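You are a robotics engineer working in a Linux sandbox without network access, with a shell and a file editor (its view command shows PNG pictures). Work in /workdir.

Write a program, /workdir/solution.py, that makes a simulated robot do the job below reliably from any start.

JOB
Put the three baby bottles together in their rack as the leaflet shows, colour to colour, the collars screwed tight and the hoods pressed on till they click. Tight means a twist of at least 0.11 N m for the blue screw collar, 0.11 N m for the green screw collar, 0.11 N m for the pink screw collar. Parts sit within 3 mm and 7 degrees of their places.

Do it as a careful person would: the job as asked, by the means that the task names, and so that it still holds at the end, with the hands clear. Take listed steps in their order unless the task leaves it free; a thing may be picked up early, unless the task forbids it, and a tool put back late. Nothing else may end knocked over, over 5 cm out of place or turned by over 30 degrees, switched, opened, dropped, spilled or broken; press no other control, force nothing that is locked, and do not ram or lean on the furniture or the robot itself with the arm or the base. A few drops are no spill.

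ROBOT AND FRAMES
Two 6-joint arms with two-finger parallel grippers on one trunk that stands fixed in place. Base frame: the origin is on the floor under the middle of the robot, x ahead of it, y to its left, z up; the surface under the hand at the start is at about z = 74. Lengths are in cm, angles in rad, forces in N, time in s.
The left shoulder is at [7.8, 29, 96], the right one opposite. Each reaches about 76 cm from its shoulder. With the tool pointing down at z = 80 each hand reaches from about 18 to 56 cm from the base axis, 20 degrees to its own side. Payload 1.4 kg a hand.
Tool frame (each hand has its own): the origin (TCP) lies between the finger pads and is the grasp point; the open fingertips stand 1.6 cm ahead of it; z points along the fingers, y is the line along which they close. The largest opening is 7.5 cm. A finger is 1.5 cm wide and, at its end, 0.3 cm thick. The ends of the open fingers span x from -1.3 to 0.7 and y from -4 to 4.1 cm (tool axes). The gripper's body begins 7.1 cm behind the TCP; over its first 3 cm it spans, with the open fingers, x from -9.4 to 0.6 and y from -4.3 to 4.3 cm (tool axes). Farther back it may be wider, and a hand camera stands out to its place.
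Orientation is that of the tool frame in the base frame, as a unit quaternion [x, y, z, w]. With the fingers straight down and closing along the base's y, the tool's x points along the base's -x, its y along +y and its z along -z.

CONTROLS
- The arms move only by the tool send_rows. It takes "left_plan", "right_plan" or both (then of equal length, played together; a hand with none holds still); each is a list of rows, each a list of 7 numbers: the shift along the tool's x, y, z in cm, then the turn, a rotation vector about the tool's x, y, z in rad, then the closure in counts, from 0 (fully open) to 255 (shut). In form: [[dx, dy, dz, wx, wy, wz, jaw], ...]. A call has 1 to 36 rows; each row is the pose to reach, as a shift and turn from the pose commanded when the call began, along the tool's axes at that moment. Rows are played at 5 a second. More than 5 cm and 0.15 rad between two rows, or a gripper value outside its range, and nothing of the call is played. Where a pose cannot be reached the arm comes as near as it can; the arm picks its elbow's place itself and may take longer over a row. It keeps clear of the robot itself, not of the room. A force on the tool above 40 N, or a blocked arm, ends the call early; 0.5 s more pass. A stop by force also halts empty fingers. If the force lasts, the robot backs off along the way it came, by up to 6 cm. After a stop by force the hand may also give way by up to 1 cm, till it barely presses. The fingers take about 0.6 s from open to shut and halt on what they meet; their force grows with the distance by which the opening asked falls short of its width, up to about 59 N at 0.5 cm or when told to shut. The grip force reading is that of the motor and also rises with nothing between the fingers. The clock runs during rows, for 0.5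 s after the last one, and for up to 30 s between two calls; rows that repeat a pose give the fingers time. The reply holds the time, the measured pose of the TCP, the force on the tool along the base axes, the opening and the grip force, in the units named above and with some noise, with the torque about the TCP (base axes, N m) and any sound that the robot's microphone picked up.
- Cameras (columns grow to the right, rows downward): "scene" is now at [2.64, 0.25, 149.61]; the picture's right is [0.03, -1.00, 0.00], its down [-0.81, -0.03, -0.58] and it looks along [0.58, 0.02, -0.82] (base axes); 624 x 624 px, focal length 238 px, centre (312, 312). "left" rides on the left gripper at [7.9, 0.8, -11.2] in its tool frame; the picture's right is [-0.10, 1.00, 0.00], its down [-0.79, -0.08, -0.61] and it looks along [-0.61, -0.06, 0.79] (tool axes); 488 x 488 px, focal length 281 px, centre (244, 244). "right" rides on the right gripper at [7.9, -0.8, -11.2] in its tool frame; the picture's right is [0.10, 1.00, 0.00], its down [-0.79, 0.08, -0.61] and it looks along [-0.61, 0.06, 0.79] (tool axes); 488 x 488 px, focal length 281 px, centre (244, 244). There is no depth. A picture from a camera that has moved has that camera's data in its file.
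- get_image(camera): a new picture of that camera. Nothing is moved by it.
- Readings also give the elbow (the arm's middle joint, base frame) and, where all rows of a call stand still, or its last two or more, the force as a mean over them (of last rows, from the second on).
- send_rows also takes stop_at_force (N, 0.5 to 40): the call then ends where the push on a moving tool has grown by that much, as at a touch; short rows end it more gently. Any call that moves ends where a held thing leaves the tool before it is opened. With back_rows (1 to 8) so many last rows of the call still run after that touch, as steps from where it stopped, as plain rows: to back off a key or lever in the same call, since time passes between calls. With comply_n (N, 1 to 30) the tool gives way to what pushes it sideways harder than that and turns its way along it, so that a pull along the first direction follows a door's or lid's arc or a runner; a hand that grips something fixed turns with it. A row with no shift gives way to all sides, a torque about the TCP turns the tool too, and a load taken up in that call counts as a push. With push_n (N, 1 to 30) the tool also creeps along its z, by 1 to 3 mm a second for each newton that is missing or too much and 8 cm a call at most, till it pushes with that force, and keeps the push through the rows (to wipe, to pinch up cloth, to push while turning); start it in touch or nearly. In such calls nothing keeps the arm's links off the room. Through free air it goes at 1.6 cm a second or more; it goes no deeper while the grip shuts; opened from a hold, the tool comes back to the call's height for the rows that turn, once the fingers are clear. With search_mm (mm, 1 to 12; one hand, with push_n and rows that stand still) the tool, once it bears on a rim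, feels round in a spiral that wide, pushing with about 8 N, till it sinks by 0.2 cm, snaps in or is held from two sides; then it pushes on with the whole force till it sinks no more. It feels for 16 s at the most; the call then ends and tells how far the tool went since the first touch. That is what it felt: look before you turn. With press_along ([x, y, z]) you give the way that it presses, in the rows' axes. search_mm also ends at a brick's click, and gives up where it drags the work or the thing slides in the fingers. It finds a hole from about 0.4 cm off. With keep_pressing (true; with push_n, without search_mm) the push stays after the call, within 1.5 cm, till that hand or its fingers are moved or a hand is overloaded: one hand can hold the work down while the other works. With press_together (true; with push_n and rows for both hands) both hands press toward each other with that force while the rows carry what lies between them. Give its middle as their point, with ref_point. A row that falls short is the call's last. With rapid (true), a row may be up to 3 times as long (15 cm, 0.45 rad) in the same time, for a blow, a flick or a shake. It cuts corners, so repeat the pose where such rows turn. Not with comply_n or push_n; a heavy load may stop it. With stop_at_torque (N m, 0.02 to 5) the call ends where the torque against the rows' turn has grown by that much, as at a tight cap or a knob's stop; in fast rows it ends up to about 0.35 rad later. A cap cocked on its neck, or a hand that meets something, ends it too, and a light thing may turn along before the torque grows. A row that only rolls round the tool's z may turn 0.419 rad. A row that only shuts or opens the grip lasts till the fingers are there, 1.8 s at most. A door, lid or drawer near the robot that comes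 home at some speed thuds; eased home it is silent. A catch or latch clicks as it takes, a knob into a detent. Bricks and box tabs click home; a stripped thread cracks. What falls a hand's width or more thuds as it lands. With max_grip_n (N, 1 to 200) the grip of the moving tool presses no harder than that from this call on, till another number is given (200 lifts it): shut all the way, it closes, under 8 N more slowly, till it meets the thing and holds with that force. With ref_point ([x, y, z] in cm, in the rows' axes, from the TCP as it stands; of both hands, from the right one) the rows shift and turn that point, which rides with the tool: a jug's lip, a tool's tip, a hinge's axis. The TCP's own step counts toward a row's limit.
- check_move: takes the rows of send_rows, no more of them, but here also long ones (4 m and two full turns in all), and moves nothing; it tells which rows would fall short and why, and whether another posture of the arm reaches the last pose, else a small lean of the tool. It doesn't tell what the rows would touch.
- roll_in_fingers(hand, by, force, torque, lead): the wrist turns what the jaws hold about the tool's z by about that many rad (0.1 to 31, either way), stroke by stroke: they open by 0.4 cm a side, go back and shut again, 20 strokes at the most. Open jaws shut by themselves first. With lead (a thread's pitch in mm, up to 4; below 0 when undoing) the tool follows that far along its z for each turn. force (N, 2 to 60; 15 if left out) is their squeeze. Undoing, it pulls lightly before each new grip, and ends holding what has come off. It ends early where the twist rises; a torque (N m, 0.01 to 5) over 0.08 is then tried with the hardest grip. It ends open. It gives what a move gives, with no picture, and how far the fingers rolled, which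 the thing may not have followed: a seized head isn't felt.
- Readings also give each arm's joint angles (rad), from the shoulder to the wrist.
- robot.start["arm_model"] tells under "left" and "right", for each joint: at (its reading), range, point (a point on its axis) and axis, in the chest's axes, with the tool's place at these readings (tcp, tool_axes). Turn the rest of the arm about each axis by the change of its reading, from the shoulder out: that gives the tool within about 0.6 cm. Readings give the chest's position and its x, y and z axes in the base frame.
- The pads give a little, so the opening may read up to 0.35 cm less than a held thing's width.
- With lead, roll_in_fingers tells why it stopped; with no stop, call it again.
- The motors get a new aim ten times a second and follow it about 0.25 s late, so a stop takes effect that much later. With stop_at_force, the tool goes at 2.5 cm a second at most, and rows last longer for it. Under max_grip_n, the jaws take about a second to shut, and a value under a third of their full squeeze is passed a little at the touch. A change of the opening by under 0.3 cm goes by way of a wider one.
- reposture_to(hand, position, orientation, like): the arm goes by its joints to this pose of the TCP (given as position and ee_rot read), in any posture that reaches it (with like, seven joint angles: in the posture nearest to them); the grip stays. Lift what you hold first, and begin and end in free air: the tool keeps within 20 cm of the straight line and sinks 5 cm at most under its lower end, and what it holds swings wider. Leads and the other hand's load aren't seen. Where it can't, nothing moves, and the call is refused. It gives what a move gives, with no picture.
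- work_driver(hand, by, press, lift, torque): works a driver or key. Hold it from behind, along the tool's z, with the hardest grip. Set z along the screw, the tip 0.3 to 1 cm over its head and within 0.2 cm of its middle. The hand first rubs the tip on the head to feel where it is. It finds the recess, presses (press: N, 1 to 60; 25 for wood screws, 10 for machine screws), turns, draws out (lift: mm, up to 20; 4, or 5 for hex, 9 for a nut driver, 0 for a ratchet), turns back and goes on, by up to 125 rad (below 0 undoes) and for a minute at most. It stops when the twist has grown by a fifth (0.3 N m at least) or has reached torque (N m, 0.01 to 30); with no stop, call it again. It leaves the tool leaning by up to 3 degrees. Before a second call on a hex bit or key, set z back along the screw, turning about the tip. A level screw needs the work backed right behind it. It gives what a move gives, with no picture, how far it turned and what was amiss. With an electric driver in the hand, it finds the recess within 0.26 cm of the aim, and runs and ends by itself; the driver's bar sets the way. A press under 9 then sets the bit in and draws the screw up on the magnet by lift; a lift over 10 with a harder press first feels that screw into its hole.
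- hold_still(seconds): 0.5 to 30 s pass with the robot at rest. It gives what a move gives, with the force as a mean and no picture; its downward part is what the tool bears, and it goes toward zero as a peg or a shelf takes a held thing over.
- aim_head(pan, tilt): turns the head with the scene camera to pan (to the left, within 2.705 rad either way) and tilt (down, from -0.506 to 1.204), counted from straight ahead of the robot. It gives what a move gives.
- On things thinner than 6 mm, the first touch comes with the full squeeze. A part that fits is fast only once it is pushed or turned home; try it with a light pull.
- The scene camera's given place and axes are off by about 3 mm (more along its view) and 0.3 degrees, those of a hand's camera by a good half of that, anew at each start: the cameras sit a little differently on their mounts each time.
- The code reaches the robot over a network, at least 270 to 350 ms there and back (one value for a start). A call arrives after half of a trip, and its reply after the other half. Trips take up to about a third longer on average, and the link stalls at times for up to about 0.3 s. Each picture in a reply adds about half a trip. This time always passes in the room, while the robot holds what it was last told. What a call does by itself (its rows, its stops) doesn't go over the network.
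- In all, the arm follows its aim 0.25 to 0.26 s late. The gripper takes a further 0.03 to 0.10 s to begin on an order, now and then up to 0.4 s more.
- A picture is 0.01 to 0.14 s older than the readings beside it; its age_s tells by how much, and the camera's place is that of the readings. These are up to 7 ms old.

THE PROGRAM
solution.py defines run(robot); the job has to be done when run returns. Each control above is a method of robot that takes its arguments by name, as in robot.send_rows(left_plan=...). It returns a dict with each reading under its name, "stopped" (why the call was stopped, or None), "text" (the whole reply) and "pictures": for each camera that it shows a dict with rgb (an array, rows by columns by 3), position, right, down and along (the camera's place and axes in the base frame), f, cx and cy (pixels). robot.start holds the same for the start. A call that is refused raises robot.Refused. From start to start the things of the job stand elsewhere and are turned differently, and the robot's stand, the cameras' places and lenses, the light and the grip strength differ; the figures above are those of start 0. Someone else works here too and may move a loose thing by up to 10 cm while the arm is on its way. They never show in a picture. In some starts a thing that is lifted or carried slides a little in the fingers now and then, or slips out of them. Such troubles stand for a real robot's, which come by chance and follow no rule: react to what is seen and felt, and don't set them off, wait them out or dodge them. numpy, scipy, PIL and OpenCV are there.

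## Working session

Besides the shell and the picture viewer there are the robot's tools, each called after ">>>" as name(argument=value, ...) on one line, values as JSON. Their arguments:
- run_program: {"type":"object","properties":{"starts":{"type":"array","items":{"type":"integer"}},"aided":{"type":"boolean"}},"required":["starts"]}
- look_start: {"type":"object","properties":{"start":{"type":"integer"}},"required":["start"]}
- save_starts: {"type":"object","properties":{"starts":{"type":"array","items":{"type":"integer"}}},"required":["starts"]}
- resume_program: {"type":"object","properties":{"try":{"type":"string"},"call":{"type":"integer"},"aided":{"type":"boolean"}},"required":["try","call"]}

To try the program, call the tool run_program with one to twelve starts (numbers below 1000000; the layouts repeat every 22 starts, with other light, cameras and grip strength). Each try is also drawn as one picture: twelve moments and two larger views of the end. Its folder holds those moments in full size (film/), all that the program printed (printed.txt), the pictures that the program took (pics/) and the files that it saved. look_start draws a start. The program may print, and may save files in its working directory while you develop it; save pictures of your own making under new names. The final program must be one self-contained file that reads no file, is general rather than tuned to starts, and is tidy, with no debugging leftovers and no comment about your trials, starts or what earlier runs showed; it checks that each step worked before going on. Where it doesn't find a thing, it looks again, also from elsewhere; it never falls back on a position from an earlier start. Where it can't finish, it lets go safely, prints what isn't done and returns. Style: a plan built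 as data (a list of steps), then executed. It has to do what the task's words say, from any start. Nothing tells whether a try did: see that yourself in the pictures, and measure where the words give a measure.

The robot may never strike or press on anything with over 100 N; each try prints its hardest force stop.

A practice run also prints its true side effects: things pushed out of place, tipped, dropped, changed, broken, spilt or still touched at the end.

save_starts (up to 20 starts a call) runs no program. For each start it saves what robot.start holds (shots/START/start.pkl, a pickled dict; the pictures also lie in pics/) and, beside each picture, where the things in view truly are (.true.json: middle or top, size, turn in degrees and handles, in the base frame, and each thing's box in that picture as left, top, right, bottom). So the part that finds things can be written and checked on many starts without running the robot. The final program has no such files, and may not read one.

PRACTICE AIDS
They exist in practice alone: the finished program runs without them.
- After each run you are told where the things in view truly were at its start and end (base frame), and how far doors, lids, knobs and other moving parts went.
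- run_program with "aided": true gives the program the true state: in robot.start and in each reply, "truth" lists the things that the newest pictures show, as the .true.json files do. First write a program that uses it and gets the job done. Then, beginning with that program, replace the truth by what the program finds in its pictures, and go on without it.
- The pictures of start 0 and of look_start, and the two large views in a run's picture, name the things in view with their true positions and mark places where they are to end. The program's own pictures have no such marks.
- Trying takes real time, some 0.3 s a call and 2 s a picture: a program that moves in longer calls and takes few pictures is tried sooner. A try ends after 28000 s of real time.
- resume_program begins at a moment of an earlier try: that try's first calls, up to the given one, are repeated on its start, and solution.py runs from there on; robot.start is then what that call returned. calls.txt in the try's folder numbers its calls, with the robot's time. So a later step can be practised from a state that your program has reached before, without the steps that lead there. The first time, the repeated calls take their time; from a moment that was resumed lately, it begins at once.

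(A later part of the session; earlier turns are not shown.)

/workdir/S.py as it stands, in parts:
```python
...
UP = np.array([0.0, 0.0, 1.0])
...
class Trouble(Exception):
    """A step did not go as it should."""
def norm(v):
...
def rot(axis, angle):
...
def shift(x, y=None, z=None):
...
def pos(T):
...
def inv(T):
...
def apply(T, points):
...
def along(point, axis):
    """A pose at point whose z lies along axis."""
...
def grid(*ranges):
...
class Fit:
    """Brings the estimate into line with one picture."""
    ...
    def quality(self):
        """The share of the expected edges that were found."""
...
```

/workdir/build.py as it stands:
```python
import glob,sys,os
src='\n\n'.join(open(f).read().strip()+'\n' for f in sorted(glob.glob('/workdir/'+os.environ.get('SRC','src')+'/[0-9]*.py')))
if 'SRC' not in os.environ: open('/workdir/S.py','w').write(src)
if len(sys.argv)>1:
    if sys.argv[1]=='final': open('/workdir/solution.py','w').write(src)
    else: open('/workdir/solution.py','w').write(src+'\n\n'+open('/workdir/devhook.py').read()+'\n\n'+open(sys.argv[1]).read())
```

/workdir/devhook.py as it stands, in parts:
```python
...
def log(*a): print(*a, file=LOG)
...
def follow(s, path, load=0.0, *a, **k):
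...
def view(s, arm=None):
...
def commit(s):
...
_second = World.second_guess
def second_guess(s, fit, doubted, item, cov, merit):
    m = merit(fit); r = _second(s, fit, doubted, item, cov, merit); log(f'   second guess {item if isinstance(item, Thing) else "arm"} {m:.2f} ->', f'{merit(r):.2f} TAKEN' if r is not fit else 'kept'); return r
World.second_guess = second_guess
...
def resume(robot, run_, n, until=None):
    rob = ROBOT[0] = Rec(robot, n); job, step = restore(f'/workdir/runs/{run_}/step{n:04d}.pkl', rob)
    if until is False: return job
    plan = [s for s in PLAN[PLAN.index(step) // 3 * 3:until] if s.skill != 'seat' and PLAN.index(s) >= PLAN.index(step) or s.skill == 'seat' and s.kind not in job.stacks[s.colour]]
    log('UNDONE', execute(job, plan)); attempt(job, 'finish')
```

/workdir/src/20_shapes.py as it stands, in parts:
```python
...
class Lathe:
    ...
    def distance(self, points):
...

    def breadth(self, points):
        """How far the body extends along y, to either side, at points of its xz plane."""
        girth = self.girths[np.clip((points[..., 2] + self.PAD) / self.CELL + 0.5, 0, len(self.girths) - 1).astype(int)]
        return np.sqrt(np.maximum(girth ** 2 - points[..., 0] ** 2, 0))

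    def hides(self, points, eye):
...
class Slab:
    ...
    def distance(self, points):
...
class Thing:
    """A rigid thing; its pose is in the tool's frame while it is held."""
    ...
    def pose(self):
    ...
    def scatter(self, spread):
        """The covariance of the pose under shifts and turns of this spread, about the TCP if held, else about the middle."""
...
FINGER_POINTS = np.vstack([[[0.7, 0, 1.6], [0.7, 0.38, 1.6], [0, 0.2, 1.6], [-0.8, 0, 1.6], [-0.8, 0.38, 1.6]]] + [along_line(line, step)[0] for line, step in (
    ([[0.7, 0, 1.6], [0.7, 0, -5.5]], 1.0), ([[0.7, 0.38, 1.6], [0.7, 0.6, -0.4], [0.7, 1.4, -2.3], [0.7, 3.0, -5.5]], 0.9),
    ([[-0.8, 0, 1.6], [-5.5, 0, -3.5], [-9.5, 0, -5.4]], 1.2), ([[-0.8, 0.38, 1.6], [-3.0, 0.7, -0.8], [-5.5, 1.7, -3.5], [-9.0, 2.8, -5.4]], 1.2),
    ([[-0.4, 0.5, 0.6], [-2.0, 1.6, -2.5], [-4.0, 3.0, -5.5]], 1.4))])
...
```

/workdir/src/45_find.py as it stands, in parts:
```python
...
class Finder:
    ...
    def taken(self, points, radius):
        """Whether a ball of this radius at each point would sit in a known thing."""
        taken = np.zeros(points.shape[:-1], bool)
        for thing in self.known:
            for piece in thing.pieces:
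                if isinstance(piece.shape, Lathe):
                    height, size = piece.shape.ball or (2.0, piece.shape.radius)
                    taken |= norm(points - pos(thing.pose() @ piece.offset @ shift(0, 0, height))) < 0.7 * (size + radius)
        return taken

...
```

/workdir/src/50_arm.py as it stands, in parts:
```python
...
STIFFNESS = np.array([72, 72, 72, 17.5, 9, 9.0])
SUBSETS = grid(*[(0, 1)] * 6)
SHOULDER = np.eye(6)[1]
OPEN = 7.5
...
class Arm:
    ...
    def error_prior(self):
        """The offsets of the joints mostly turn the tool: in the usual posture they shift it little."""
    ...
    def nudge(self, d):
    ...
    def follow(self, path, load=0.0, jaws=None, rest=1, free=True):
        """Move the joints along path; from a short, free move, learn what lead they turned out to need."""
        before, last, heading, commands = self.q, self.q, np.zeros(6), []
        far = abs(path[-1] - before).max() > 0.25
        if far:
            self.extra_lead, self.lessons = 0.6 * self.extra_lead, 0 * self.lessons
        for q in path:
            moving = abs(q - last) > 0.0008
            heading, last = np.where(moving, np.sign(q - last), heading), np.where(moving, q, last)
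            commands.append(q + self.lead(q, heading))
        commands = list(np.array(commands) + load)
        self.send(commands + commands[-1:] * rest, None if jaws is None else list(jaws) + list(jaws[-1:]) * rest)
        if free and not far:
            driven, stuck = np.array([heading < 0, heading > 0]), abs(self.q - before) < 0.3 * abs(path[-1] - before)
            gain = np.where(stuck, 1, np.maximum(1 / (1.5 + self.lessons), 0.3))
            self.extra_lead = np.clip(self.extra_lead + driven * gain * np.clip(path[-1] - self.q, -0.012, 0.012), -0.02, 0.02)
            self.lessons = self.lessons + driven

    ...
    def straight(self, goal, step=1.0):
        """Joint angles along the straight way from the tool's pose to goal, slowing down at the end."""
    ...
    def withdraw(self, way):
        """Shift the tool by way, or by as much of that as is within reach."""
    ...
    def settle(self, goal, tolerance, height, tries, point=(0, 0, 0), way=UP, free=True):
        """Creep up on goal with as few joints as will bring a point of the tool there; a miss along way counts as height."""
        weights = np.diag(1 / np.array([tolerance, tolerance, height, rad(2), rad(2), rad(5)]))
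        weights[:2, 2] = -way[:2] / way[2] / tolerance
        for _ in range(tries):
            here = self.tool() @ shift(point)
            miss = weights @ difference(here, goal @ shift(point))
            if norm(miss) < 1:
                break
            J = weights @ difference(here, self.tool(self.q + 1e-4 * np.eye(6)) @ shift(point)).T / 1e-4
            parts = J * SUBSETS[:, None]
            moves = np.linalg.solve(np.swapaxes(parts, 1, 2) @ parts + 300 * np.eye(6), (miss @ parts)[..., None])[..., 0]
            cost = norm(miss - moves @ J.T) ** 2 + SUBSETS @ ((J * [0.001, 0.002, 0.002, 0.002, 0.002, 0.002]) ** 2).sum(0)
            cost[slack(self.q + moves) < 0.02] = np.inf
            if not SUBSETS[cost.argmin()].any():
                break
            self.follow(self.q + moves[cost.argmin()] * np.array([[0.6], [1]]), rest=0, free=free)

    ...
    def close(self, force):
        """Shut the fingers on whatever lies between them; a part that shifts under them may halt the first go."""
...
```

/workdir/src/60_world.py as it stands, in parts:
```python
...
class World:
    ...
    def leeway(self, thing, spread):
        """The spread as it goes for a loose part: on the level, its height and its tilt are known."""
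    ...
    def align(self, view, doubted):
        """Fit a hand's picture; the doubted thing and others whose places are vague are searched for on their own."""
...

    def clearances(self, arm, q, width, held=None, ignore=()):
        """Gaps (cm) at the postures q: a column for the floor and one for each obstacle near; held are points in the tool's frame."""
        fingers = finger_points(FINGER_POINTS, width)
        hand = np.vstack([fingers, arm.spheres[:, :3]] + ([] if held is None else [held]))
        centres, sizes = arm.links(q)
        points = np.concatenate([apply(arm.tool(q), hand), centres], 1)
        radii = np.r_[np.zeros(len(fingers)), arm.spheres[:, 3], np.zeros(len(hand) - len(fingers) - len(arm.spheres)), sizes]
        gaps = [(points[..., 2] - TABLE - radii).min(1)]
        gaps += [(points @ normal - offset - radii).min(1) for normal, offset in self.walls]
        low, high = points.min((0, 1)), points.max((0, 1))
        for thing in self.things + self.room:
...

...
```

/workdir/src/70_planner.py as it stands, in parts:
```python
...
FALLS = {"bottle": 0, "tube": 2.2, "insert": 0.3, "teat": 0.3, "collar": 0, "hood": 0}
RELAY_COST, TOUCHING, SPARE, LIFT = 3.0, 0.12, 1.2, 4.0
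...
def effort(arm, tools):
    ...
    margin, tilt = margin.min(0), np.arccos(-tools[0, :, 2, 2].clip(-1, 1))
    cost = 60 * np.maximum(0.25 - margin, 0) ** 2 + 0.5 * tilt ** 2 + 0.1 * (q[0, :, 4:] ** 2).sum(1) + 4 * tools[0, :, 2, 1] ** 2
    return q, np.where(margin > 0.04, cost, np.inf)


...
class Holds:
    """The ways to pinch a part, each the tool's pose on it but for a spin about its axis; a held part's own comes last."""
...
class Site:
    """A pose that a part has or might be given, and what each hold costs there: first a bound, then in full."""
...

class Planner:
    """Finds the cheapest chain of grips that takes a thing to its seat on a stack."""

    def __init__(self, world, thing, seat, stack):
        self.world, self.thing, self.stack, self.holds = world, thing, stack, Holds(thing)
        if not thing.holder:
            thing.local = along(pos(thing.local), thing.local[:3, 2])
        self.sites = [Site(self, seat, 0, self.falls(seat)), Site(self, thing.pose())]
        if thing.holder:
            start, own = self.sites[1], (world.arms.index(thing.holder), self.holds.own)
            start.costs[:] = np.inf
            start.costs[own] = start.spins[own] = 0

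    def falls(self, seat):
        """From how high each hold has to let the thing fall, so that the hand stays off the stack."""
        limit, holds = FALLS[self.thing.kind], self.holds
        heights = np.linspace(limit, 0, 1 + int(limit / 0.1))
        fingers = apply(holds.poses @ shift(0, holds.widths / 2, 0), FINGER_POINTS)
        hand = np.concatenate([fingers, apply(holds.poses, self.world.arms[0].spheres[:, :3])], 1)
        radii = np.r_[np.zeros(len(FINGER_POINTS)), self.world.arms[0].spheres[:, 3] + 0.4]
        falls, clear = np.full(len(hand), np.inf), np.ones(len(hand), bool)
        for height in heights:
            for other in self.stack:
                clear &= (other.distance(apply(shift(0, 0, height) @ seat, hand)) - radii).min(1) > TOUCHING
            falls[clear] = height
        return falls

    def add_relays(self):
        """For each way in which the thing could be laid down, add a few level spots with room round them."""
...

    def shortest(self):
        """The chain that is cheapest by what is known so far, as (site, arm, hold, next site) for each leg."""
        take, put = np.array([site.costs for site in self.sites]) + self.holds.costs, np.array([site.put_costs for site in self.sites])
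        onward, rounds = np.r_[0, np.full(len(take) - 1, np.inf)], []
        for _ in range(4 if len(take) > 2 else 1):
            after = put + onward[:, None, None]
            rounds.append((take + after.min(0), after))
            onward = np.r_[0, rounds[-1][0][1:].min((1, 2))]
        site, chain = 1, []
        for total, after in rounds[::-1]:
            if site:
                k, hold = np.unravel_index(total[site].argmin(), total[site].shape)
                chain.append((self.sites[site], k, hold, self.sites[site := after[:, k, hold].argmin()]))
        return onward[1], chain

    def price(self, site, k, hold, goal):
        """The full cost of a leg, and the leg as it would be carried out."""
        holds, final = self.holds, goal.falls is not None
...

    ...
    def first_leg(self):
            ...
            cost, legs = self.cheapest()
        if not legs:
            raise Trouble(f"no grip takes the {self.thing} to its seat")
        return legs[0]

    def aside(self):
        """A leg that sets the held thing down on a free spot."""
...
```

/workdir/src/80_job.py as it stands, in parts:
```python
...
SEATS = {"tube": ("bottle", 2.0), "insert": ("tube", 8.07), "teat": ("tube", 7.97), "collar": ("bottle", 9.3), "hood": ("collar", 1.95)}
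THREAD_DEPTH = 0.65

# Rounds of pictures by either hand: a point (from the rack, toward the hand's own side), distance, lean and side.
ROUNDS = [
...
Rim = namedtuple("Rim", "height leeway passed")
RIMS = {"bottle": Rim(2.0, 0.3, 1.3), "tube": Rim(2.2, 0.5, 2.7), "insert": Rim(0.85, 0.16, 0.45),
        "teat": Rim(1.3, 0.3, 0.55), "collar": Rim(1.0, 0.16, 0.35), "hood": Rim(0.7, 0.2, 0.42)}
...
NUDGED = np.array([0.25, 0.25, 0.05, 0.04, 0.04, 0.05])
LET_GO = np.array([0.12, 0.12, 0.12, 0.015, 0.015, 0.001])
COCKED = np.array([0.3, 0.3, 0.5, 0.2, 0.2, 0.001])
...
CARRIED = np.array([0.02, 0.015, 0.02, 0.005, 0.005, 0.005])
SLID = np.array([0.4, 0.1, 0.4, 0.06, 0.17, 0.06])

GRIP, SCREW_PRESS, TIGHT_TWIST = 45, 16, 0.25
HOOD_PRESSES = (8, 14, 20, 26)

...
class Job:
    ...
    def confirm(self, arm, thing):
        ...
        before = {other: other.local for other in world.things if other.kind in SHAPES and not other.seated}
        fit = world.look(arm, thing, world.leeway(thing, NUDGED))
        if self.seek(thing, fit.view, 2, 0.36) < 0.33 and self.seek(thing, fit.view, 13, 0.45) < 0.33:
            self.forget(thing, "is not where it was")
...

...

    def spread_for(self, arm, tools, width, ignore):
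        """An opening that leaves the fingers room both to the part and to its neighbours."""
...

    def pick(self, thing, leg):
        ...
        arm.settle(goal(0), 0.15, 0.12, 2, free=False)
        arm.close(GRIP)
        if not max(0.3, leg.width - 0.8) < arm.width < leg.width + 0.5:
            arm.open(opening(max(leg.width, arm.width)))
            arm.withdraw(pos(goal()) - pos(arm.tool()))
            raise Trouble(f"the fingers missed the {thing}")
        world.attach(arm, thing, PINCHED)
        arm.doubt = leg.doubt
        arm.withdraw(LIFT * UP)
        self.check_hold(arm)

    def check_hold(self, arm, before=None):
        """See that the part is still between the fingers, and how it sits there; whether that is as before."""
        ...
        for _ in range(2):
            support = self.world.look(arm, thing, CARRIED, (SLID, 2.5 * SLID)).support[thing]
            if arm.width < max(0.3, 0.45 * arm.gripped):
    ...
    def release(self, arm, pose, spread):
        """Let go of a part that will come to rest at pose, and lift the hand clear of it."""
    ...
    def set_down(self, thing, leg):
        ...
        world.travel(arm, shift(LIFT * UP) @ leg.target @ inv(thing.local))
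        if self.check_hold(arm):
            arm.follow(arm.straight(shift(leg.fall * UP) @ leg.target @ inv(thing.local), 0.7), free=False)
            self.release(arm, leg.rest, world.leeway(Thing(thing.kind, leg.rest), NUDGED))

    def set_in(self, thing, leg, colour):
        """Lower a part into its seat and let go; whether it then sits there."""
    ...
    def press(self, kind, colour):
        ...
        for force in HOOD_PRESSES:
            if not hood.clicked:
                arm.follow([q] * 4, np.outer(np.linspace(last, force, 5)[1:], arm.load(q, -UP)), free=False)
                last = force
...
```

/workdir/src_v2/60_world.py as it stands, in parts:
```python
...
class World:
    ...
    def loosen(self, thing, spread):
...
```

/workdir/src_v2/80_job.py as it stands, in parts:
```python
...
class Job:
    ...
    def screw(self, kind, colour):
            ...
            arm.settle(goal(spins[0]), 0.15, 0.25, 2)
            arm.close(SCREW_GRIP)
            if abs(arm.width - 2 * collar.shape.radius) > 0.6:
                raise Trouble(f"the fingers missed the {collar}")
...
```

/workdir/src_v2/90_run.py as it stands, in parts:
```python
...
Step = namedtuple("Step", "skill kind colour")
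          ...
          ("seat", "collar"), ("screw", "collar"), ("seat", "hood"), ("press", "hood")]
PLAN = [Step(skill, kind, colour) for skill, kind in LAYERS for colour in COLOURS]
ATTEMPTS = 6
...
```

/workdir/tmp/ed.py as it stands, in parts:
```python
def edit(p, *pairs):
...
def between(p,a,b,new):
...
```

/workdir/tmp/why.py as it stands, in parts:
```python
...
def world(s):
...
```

```bash
cd /workdir; cp -r src src_v3; cat > tmp/ed1.py <<'EOF'
from ed import *
import os; os.chdir('/workdir/src')
edit('45_find.py',
("""                    taken |= norm(points - pos(thing.pose() @ piece.offset @ shift(0, 0, height))) < 0.7 * (size + radius)
""","""                    local = apply(inv(thing.pose() @ piece.offset), points.reshape(-1, 3)).reshape(points.shape)
                    taken |= (norm(local - height * UP) < 0.7 * (size + radius)) | piece.shape.holds(local)
"""))
edit('20_shapes.py',
("""    def breadth(self, points):
        \"\"\"How far the body extends along y, to either side, at points of its xz plane.\"\"\"
        girth = self.girths[np.clip((points[..., 2] + self.PAD) / self.CELL + 0.5, 0, len(self.girths) - 1).astype(int)]
        return np.sqrt(np.maximum(girth ** 2 - points[..., 0] ** 2, 0))
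""","""    def girth(self, points):
        return self.girths[np.clip((points[..., 2] + self.PAD) / self.CELL + 0.5, 0, len(self.girths) - 1).astype(int)]

    def breadth(self, points):
        \"\"\"How far the body extends along y, to either side, at points of its xz plane.\"\"\"
        return np.sqrt(np.maximum(self.girth(points) ** 2 - points[..., 0] ** 2, 0))

    def holds(self, points):
        \"\"\"Whether points lie in the body or its hollow.\"\"\"
        return norm(points[..., :2]) < self.girth(points)
"""))
edit('50_arm.py',
("SUBSETS = grid(*[(0, 1)] * 6)\n","STICK_SLIP = np.array([0.002, 0.004, 0.006, 0.003, 0.0025, 0.003])\nSUBSETS = grid(*[(0, 1)] * 6)\n"),
("((J * [0.001, 0.002, 0.002, 0.002, 0.002, 0.002]) ** 2).sum(0)","((J * STICK_SLIP) ** 2).sum(0)"),
("gain = np.where(stuck, 1, np.maximum","gain = np.where(stuck, 0.65, np.maximum"))
edit('60_world.py',
("""        gaps += [(points @ normal - offset - radii).min(1) for normal, offset in self.walls]
""","""        gaps += [(points @ normal - offset - radii * np.where(radii > 4, 1.5, 1)).min(1) for normal, offset in self.walls]
"""))
between('60_world.py','    def second_guess','    def clearances','''    def second_guess(self, fit, doubted, item, cov, merit, flip=np.eye(4)):
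        """Fit the picture again with item freer by cov, or the doubted thing flipped, and keep that fit if it is clearly better."""
        found, before = fit.total, self.estimate.cov.copy()
        fit.nudge(-found)
        if doubted:
            doubted.local = doubted.local @ flip
        self.estimate.loosen(item, cov)
        wider = self.align(fit.view, doubted)
        if merit(wider) > merit(fit) + 0.12:
            return wider
        wider.nudge(-wider.total)
        if doubted:
            doubted.local = doubted.local @ inv(flip)
        self.estimate.cov = before
        fit.nudge(found)
        return fit

    def look(self, arm, thing=None, spread=None, wider=(), either_way=False):
        """Correct the estimate by a picture. A thing may have moved by spread; if it matches poorly, by a wider one, or it is upside down."""
        def match(fit):
            return fit.support[thing]

        if thing:
            self.estimate.loosen(thing, thing.scatter(spread))
        fit = self.align(self.view(arm), thing)
        if fit.quality() < 0.55:
            cov = 0.5 * arm.error_prior() + np.diag(np.r_[np.zeros(21), [0.4] * 3, [0.02] * 3] ** 2)
            fit = self.second_guess(fit, thing, arm, cov, Fit.quality)
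        if either_way and match(fit) < 0.8:
            fit = self.second_guess(fit, thing, thing, thing.scatter(spread), match, shift(0, 0, thing.shape.height) @ rot(0, np.pi))
        for spread, enough in zip(wider, (0.78, 0.5)):
            if match(fit) < enough:
                fit = self.second_guess(fit, thing, thing, thing.scatter(spread), match)
        fit.commit()
        return fit

''')
edit('70_planner.py',
("""    cost = 60 * np.maximum(0.25 - margin, 0) ** 2 + 0.5 * tilt ** 2 + 0.1 * (q[0, :, 4:] ** 2).sum(1) + 4 * tools[0, :, 2, 1] ** 2
""","""    cost = 60 * np.maximum(0.25 - margin, 0) ** 2 + 0.5 * tilt ** 2 + 0.1 * (q[0, :, 4:] ** 2).sum(1) + 4 * tools[0, :, 2, 1] ** 2
    cost += 4 * np.maximum(1.1 - q[0, :, 2], 0) ** 2
"""))
between('70_planner.py','class Planner:','    def add_relays','''class Planner:
    """Finds the cheapest chain of grips that takes a thing to its seat on a stack or, given none, to any free spot."""

    def __init__(self, world, thing, seat=None, stack=()):
        self.world, self.thing, self.seat, self.stack, self.holds = world, thing, seat, list(stack), Holds(thing)
        if not thing.holder:
            thing.local = along(pos(thing.local), thing.local[:3, 2])
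        self.sites = [Site(self, thing.pose())] + ([] if seat is None else [Site(self, seat, 0, self.falls())])
        if thing.holder:
            start, own = self.sites[0], (world.arms.index(thing.holder), self.holds.own)
            start.costs[:] = np.inf
            start.costs[own] = start.spins[own] = 0

    def falls(self):
        """From how high each hold has to let the thing fall, so that the hand stays off the stack."""
        limit, holds = FALLS[self.thing.kind], self.holds
        fingers = apply(holds.poses @ shift(0, holds.widths / 2, 0), FINGER_POINTS)
        hand = np.concatenate([fingers, apply(holds.poses, self.world.arms[0].spheres[:, :3])], 1)
        radii = np.r_[np.zeros(len(FINGER_POINTS)), self.world.arms[0].spheres[:, 3] + 0.4]
        falls, clear = np.full(len(hand), np.inf), np.ones(len(hand), bool)
        for height in np.r_[np.arange(limit + 2, limit, -0.25), np.linspace(limit, 0, 1 + int(limit / 0.1))]:
            for other in self.stack:
                clear &= (other.distance(apply(shift(0, 0, height) @ self.seat, hand)) - radii).min(1) > TOUCHING
            falls[clear & (height <= limit)] = height
        return falls

''')
between('70_planner.py','    def shortest','    def price(','''    def shortest(self):
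        """The chain that is cheapest by what is known so far, as (site, arm, hold, next site) for each leg."""
        take, put = np.array([site.costs for site in self.sites]) + self.holds.costs, np.array([site.put_costs for site in self.sites])
        ends = np.arange(len(take)) > 0 if self.seat is None else np.arange(len(take)) == 1
        onward, rounds = np.where(ends, 0, np.inf), []
        for _ in range(4 if (~ends).sum() > 1 else 1):
            after = put + onward[:, None, None]
            rounds.append((take + after.min(0), after))
            onward = np.where(ends, 0, rounds[-1][0].min((1, 2)))
        site, chain = 0, []
        for total, after in rounds[::-1]:
            if not ends[site]:
                k, hold = np.unravel_index(total[site].argmin(), total[site].shape)
                chain.append((self.sites[site], k, hold, self.sites[site := after[:, k, hold].argmin()]))
        return onward[0], chain

''')
between('70_planner.py','        if not legs:\n            raise Trouble(f"no grip',None,'''        if not legs:
            raise Trouble(f"no grip takes the {self.thing} to {'a free spot' if self.seat is None else 'its seat'}")
        return legs[0]
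''')
edit('80_job.py',
('"bottle": Rim(2.0, 0.3, 1.3)','"bottle": Rim(2.0, 0.3, 1.62)'),
("LET_GO = np.array([0.12, 0.12, 0.12,","LET_GO = np.array([0.14, 0.14, 0.2,"),
("GRIP, SCREW_PRESS, TIGHT_TWIST = 45, 16, 0.25\n","""GRIPS = {"bottle": 40, "tube": 22, "insert": 35, "teat": 35, "collar": 40, "hood": 35}
SCREW_GRIP, SCREW_PRESS, TIGHT_TWIST = 45, 16, 0.25
"""),
("fit = world.look(arm, thing, world.leeway(thing, NUDGED))\n","fit = world.look(arm, thing, world.leeway(thing, NUDGED), either_way=True)\n"),
("        arm.close(GRIP)\n        if not max","        arm.close(GRIPS[thing.kind])\n        if not max"),
("            arm.close(GRIP)\n            if abs","            arm.close(SCREW_GRIP)\n            if abs"),
("""        arm.withdraw(LIFT * UP)
        self.check_hold(arm)

    def check_hold(self, arm, before=None):""","""        arm.withdraw(LIFT * UP)
        self.check_hold(arm, fresh=True)

    def check_hold(self, arm, before=None, fresh=False):"""),
("support = self.world.look(arm, thing, CARRIED, (SLID, 2.5 * SLID)).support[thing]","support = self.world.look(arm, thing, CARRIED, (SLID, 2.5 * SLID), either_way=fresh).support[thing]"),
("""                arm.close(GRIP)
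                for _ in range(3):
                    if arm.held:
                        self.check_hold(arm)
                        self.set_down(arm.held, Planner(self.world, arm.held, arm.held.pose(), []).aside())
""","""                arm.close(GRIPS[arm.held.kind])
                self.check_hold(arm)
                self.put_aside(arm.held)
"""),
("""        if self.check_hold(arm):
            arm.follow(arm.straight(shift(leg.fall * UP) @ leg.target @ inv(thing.local), 0.7), free=False)
            self.release(arm, leg.rest, world.leeway(Thing(thing.kind, leg.rest), NUDGED))
""","""        if self.check_hold(arm):
            arm.follow(arm.straight(shift(leg.fall * UP) @ leg.target @ inv(thing.local), 0.7), free=False)
            self.release(arm, leg.rest, world.leeway(Thing(thing.kind, leg.rest), NUDGED))
        return not thing.holder
"""),
("""    def spread_for(""","""    def put_aside(self, thing):
        for _ in range(6):
            leg = Planner(self.world, thing).first_leg()
            if not thing.holder:
                self.pick(thing, leg)
            elif self.set_down(thing, leg):
                return
        raise Trouble(f"the {thing} does not get to a free spot")

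    def secure(self, kind, colour):
        \"\"\"Move the parts that could roll over the table's edge farther in, before anything stirs them.\"\"\"
        for thing in list(self.world.things):
            ball = inv(self.world.rack.local) @ thing.pose() @ shift(0, 0, thing.shape.ball[0]) if thing.kind == kind else None
            if thing.kind == kind and ball[0, 3] < FRONT_EDGE + 2.5 and abs(ball[2, 2]) < 0.8:
                self.put_aside(thing)

    def spread_for("""),
("THREAD_DEPTH = 0.65\n","THREAD_DEPTH = 0.65\nFRONT_EDGE = -22.3\n"),
("""        if not hood.clicked:
            raise Trouble(f"the {hood} does not click home")""","""        if not hood.clicked:
            raise Trouble(f"the {hood} does not click home")"""),
)
edit('90_run.py',
("PLAN = [Step(skill, kind, colour)","PLAN = [Step(\"secure\", \"tube\", None)] + [Step(skill, kind, colour)"))
os.chdir('/workdir')
edit('devhook.py',
("def second_guess(s, fit, doubted, item, cov, merit):\n    m = merit(fit); r = _second(s, fit, doubted, item, cov, merit); log(f'   second guess {item","def second_guess(s, fit, doubted, item, cov, merit, *flip):\n    m = merit(fit); r = _second(s, fit, doubted, item, cov, merit, *flip); log(f'   second guess {\"FLIP \" * len(flip)}{item"),
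("PLAN[PLAN.index(step) // 3 * 3:until]","PLAN[max(0, (PLAN.index(step) - 1) // 3 * 3 + 1):until]"))
EOF
cd tmp; python3 ed1.py; cd ..; cat replay.py | head -60; time bash tmp/plall.sh | cut -c1-420
```

```text
from dev import *
class Stub:
    def __init__(s):
        s.start={'text':''}
        for h,y in(('left',14),('right',-14)):s.start.update({h+'_position':[30,y,99],h+'_ee_rot':[0,1,0,0],h+'_grip_width':7.5,h+'_wrist_force':[0,0,0],h+'_wrist_torque':[0,0,0]})
    def get_image(s,camera):return {'pictures':{camera:s.pic}}
def feed(w,d):
    G=d['G'];w.robot.pic=dict(rgb=cv2.imdecode(d['png'],1),position=G[:3,3],right=G[:3,0],down=G[:3,1],along=G[:3,2],f=d['f'],cx=d['c'][0],cy=d['c'][1])
    if d['cam']=='scene':return None
    a=w.arms[d['cam']=='right'];a.q=d['q'];a.width=d['width'];return a
def draw(v,rgb,things,sc=2,arrows=False,hide=None):
    im=cv2.resize(np.ascontiguousarray(rgb[...,::-1]),None,fx=sc,fy=sc,interpolation=cv2.INTER_CUBIC)
    for t in things:
        P,T,C=v.outline(t,things if hide is None else hide)
        if not len(P):continue
        px,n=v.normals(apply(t.pose(),P),T@axes(t.pose()).T)
        for p,k,c in zip((px+.5)*sc,n,C):
            if arrows and c.any():cv2.line(im,tuple(p.astype(int)),tuple((p+6*k).astype(int)),(0,0,255))
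            a,b=p.astype(int);im[b:b+2,a:a+2]=(0,255,255) if c.any() else (255,255,0)
    return im
0 | 7s | pink hood[ 75 -56]t0>p 12/11.2 [r63d4 r18] 0s
2 7s | green hood[ 79 -35]t0>g 14/13.6 [r60d4 r30] 0s
4 10s | tube[30 25]t85>g 8/5.5 [l-90 l72f1.1] 3s
6 14s | tube[22 25]t85>b inf/9.4 [l-96d0.6 r72f1.1] 4s
8 7s
10 15s | tube[26 21]t81>g inf/6.7 [l-96d0.6 r84f0.9] 4s
12 11s | blue bottle[72 21]t91>b inf/7.2 [l138d1.5 r63] 2s | tube[69 10]t78>p inf/10.9 [l-72d2.5 r78f1.0] 3s
14 8s
16 7s
18 7s | green hood[ 81 -21]t0>g inf/inf [] 0s
20 8s | pink bottle[72 38]t90>p inf/7.0 [l138 l72] 2s
1 5s | NONE tube
3 11s | tube[35 29]t79>b inf/7.3 [l-78d1.5 r78f1.0] 3s
5 10s | tube[66 39]t79>g inf/8.6 [l-66d2.5 r72f1.1] 3s | green hood[ 76 -54]t0>g 13/12.3 [r63d4 r24] 0s
7 15s | green bottle[72 37]t90>g inf/7.1 [l138d1.5 r63] 2s | tube[60 15]t84>g 12/6.0 [l108 l66f1.2] 3s | insert[63 45]t177>g inf/13.9 [l156d1.5 l84] 3s | green collar[ 79 -45]t0>g inf/inf [] 1s
9 12s | tube[ 61 -13]t79>p 10/8.8 [r-66d2.5 l72f1.1] 3s
11 13s | blue bottle[67 19]t90>b inf/5.8 [l132 l66] 2s | insert[29 36]t180>p inf/12.5 [l156d1.5 l84] 3s
13 14s | tube[42 29]t79>b inf/7.6 [l-78d1.5 r78f1.0] 3s | tube[59 14]t86>p inf/5.6 [l114 l66f1.2] 3s
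15 13s | green bottle[72 28]t90>g inf/7.0 [l138 l63] 2s | tube[53 25]t79>g inf/7.5 [l-78d1.5 r78f1.0] 3s
17 10s | pink bottle[33 42]t91>p inf/5.2 [l90 l66] 2s
19 7s | blue hood[ 79 -39]t0>b 14/12.9 [r63d4 l18] 0s
21 11s | tube[52 20]t79>p inf/9.1 [l-72d2.5 r72f1.1] 3s
real	2m1.137s
user	3m40.392s
sys	0m2.081s
```

```bash
cd /workdir; ls -t tmp/e*.py | head -30; ls runs; for f in $(grep -l -i -E "far|drag" tmp/e*.py | head -4); do echo "== $f"; cat $f | head -70; done
```

```text
tmp/ed1.py
tmp/e_ik.py
tmp/e_watch.py
tmp/ed.py
tmp/e_search.py
tmp/e_fric.py
tmp/e_creep.py
tmp/e.py
tmp/e3.py
tmp/e2.py
tmp/e1.py
002_start1
004_start1
005_start0
005_start10
005_start2
005_start4
006_start41
007_start0
008_start0
008_start2
008_start4
009_start0
010_start0
011_start0
012_start0
013_start0
014_start0
015_start0
016_start0
017_start0
018_start0
019_start0
020_start0
021_start0
021_start7
022_start0
022_start1
022_start10
022_start2
022_start3
022_start4
022_start5
022_start6
022_start7
022_start8
022_start9
023_start11
023_start12
023_start13
023_start14
023_start15
023_start16
023_start17
023_start18
023_start19
023_start20
023_start21
024_start0
025_start0
025_start4
025_start8
026_start0
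027_start0
027_start4
028_start0
029_start23
029_start25
029_start28
029_start31
029_start33
029_start36
030_start23
030_start25
030_start28
030_start31
030_start33
030_start36
031_start28
032_start28
033_start33
== tmp/e.py
def furnish(w, v, x, y):
    ring=[(shift(0,k*RING_PITCH,0),RING) for k in (1,0,-1)]
    w.rack=w.add(Thing('rack',shift(x,y,TABLE),pieces=[(np.eye(4),PLATE)]+ring),ON_TABLE*[.5,.5,1,1,1,1])
    w.boards=[w.add(Thing('board',shift(x-2.9,y+s*30.5,TABLE),pieces=[(np.eye(4),BOARD)]+[(shift(k*9.5,0,0),POST) for k in (-1,0,1) if s>0]),ON_TABLE*[1.5,1.5,1,1,1,1]) for s in (1,-1)]
    w.walls=[(np.array([0,-1.,0]),-(y+63))]
    w.room.append(Thing('leaflet',shift(x+25,y,TABLE),pieces=[(np.eye(4),Slab(14,46,30))]))
def begin(robot):
    rob=ROBOT[0]=Rec(robot);w=World(rob)
    for a in w.arms:w.park(a)
    rob.aim_head(pan=0,tilt=1.0)
    v=w.view();furnish(w,v,51.3,-2.2)
    for t in rob.truth:
        k=kind_of(t['name'])
        if k in SHAPES:w.add(Thing(k,true_pose(t),t['name'].split()[0] if k in('bottle','collar','hood') else None),np.r_[.1,.1,.05,[.02 if t['tilt'] else .003]*3])
    f=Fit(v,w.things,w.estimate)
    for t in [w.rack]+w.boards:f.find_thing(t)
    f.refine((3,2,2));f.commit()
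    return rob,w
def near(w,kind,x,y): return min((t for t in w.things if t.kind==kind),key=lambda t:norm(t.middle()[:2]-[x,y]))
def choose(w,arm,thing,seat,leans,pinch=None):
    best=None
    for h in holds_for(thing.kind,leans):
        if pinch and abs(h.width-pinch)>.1:continue
        a=rate(w,arm,thing.pose()@rot(2,SPINS)@h.pose,h.opening,(0,1.5,3,6))
        if np.isinf(a.min()):continue
        b=rate(w,arm,seat@rot(2,SPINS)@h.pose,h.width+1.2,(0,2,4,7),ignore=[thing]) if seat is not None else np.zeros(1)
        c=a.min()+b.min()+h.cost
        if best is None or c<best[0]:best=c,h,SPINS[a.argmin()]
    log('choose',thing,best[0],'lean',np.degrees(np.arccos(-best[1].pose[2,2])).round(),'w',best[1].width,'spin',np.degrees(best[2]))
    return best[1:]
def up(T,z):return shift(0,0,z)@T
def pick(w,arm,thing,hold,spin,force=20):
    log('PICK',thing)
    goal=lambda:thing.pose()@rot(2,spin)@hold.pose
    top=apply(thing.pose(),thing.shape.surface())[:,2].max();rise=top+3.7-goal()[2,3]
    w.travel(arm,up(goal(),rise),hold.opening)
    w.estimate.loosen(thing,np.r_[.2,.2,.03,[.01]*3]);w.look(arm,[thing])
    arm.follow(arm.straight(up(goal(),rise-1.5)));pass;w.look(arm)
    arm.follow(arm.straight(goal()));w.look(arm);arm.settle(goal(),.15,.12)
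    r=arm.close(force);log('gripped',arm.width,r[arm.name+'_grasp_force'])
    w.attach(arm,thing,np.r_[.15,.15,.15,[.04]*3]);
    arm.follow(arm.straight(up(arm.tool(),4)));w.look(arm,[thing]);tell(w.robot,thing)
    log('inhand',pos(thing.local),thing.local[:3,2],'planned',pos(inv(hold.pose)),inv(hold.pose)[:3,2])
def place(w,arm,seat,entry,stop=0.,width=None,release=True):
    thing=arm.held;log('PLACE',thing);width=arm.width
    c=rate(w,arm,seat()@rot(2,SPINS)@inv(thing.local),width+1.2,(stop,2,4,entry+2.5));spin=SPINS[c.argmin()];log('cost',c.min())
    goal=lambda:seat()@rot(2,spin)@inv(thing.local)
    w.travel(arm,up(goal(),entry+2.5));w.estimate.loosen(thing,np.r_[.05,.05,.05,[.01]*3]);w.look(arm,[thing])
    arm.follow(arm.straight(up(goal(),entry+.5)));w.look(arm);arm.settle(up(goal(),entry+.4),point=pos(thing.local));w.look(arm);tell(w.robot,thing)
    arm.follow(arm.straight(up(goal(),stop),.4),free=False);w.look(arm);tell(w.robot,thing)
    if release:let_go(w,arm,seat)
    return goal
def let_go(w,arm,seat):
    thing=arm.held
    arm.open(arm.width+1.6);w.detach(arm,np.r_[.1,.1,.2,[.02]*3]);thing.local=seat()
    w.look(arm,[thing]);tell(w.robot,thing)
    arm.follow(arm.straight(up(arm.tool(),5)));w.look(arm);log('seated',thing,pos(thing.local),thing.local[:3,2],'seat',pos(seat()))
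def mark(w,name): snapshot(w,name+'.pkl');log('MARK',name,w.robot.n);print('MARK',name,w.robot.n)

def resume(robot,run_,name,n):
    rob=ROBOT[0]=Rec(robot,n);w=restore(f'/workdir/runs/{run_}/{name}.pkl',rob);return rob,w
def place_tube(w,arm,seat):
    thing=arm.held;log('PLACE',thing);width=arm.width
    c=rate(w,arm,seat()@rot(2,SPINS)@inv(thing.local),width+1.2,(1.2,2,4,10));spin=SPINS[c.argmin()];log('cost',c.min())
    goal=lambda:seat()@rot(2,spin)@inv(thing.local)
    back=-unit(goal()[:3,2]*[1,1,0])
    w.travel(arm,shift(back*7+UP*8)@goal());w.estimate.loosen(thing,np.r_[.05,.05,.05,[.01]*3]);w.look(arm,[thing]);tell(w.robot,thing)
    arm.follow(arm.straight(shift(back*5+UP*9.3)@goal(),2));arm.follow(arm.straight(up(goal(),9.1)));w.look(arm);tell(w.robot,thing)
    arm.settle(up(goal(),9.1),.3,.4,point=pos(thing.local))
    arm.follow(arm.straight(up(goal(),4)));w.look(arm);tell(w.robot,thing)
== tmp/ed1.py
from ed import *
import os; os.chdir('/workdir/src')
edit('45_find.py',
("""                    taken |= norm(points - pos(thing.pose() @ piece.offset @ shift(0, 0, height))) < 0.7 * (size + radius)
""","""                    local = apply(inv(thing.pose() @ piece.offset), points.reshape(-1, 3)).reshape(points.shape)
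                    taken |= (norm(local - height * UP) < 0.7 * (size + radius)) | piece.shape.holds(local)
"""))
edit('20_shapes.py',
("""    def breadth(self, points):
        \"\"\"How far the body extends along y, to either side, at points of its xz plane.\"\"\"
        girth = self.girths[np.clip((points[..., 2] + self.PAD) / self.CELL + 0.5, 0, len(self.girths) - 1).astype(int)]
        return np.sqrt(np.maximum(girth ** 2 - points[..., 0] ** 2, 0))
""","""    def girth(self, points):
        return self.girths[np.clip((points[..., 2] + self.PAD) / self.CELL + 0.5, 0, len(self.girths) - 1).astype(int)]

    def breadth(self, points):
        \"\"\"How far the body extends along y, to either side, at points of its xz plane.\"\"\"
        return np.sqrt(np.maximum(self.girth(points) ** 2 - points[..., 0] ** 2, 0))

    def holds(self, points):
        \"\"\"Whether points lie in the body or its hollow.\"\"\"
        return norm(points[..., :2]) < self.girth(points)
"""))
edit('50_arm.py',
("SUBSETS = grid(*[(0, 1)] * 6)\n","STICK_SLIP = np.array([0.002, 0.004, 0.006, 0.003, 0.0025, 0.003])\nSUBSETS = grid(*[(0, 1)] * 6)\n"),
("((J * [0.001, 0.002, 0.002, 0.002, 0.002, 0.002]) ** 2).sum(0)","((J * STICK_SLIP) ** 2).sum(0)"),
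("gain = np.where(stuck, 1, np.maximum","gain = np.where(stuck, 0.65, np.maximum"))
edit('60_world.py',
("""        gaps += [(points @ normal - offset - radii).min(1) for normal, offset in self.walls]
""","""        gaps += [(points @ normal - offset - radii * np.where(radii > 4, 1.5, 1)).min(1) for normal, offset in self.walls]
"""))
between('60_world.py','    def second_guess','    def clearances','''    def second_guess(self, fit, doubted, item, cov, merit, flip=np.eye(4)):
        """Fit the picture again with item freer by cov, or the doubted thing flipped, and keep that fit if it is clearly better."""
        found, before = fit.total, self.estimate.cov.copy()
        fit.nudge(-found)
        if doubted:
            doubted.local = doubted.local @ flip
        self.estimate.loosen(item, cov)
        wider = self.align(fit.view, doubted)
        if merit(wider) > merit(fit) + 0.12:
            return wider
        wider.nudge(-wider.total)
        if doubted:
            doubted.local = doubted.local @ inv(flip)
        self.estimate.cov = before
        fit.nudge(found)
        return fit

    def look(self, arm, thing=None, spread=None, wider=(), either_way=False):
        """Correct the estimate by a picture. A thing may have moved by spread; if it matches poorly, by a wider one, or it is upside down."""
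        def match(fit):
            return fit.support[thing]

        if thing:
            self.estimate.loosen(thing, thing.scatter(spread))
        fit = self.align(self.view(arm), thing)
        if fit.quality() < 0.55:
            cov = 0.5 * arm.error_prior() + np.diag(np.r_[np.zeros(21), [0.4] * 3, [0.02] * 3] ** 2)
            fit = self.second_guess(fit, thing, arm, cov, Fit.quality)
        if either_way and match(fit) < 0.8:
            fit = self.second_guess(fit, thing, thing, thing.scatter(spread), match, shift(0, 0, thing.shape.height) @ rot(0, np.pi))
        for spread, enough in zip(wider, (0.78, 0.5)):
            if match(fit) < enough:
                fit = self.second_guess(fit, thing, thing, thing.scatter(spread), match)
        fit.commit()
        return fit

''')
edit('70_planner.py',
("""    cost = 60 * np.maximum(0.25 - margin, 0) ** 2 + 0.5 * tilt ** 2 + 0.1 * (q[0, :, 4:] ** 2).sum(1) + 4 * tools[0, :, 2, 1] ** 2
```

```bash
cd /workdir; python3 build.py tmp/none.py; rm -rf runs/029_* runs/024_* runs/025_* runs/026_* runs/027_* runs/028_* runs/031_* runs/032_*; cat > tmp/sum.sh <<'EOF'
#!/bin/bash
for d in /workdir/runs/$1*; do echo "== $(basename $d) $(grep ^END $d/log.txt)"; grep -E "^(TROUBLE|CRASH)|!!|FLIP.*TAKEN" $d/log.txt | grep -v "heard: snap" | sed -E 's/  +/ /g' | cut -c1-150 | head -${2:-14}; done
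EOF
```

```text
(no output)
```

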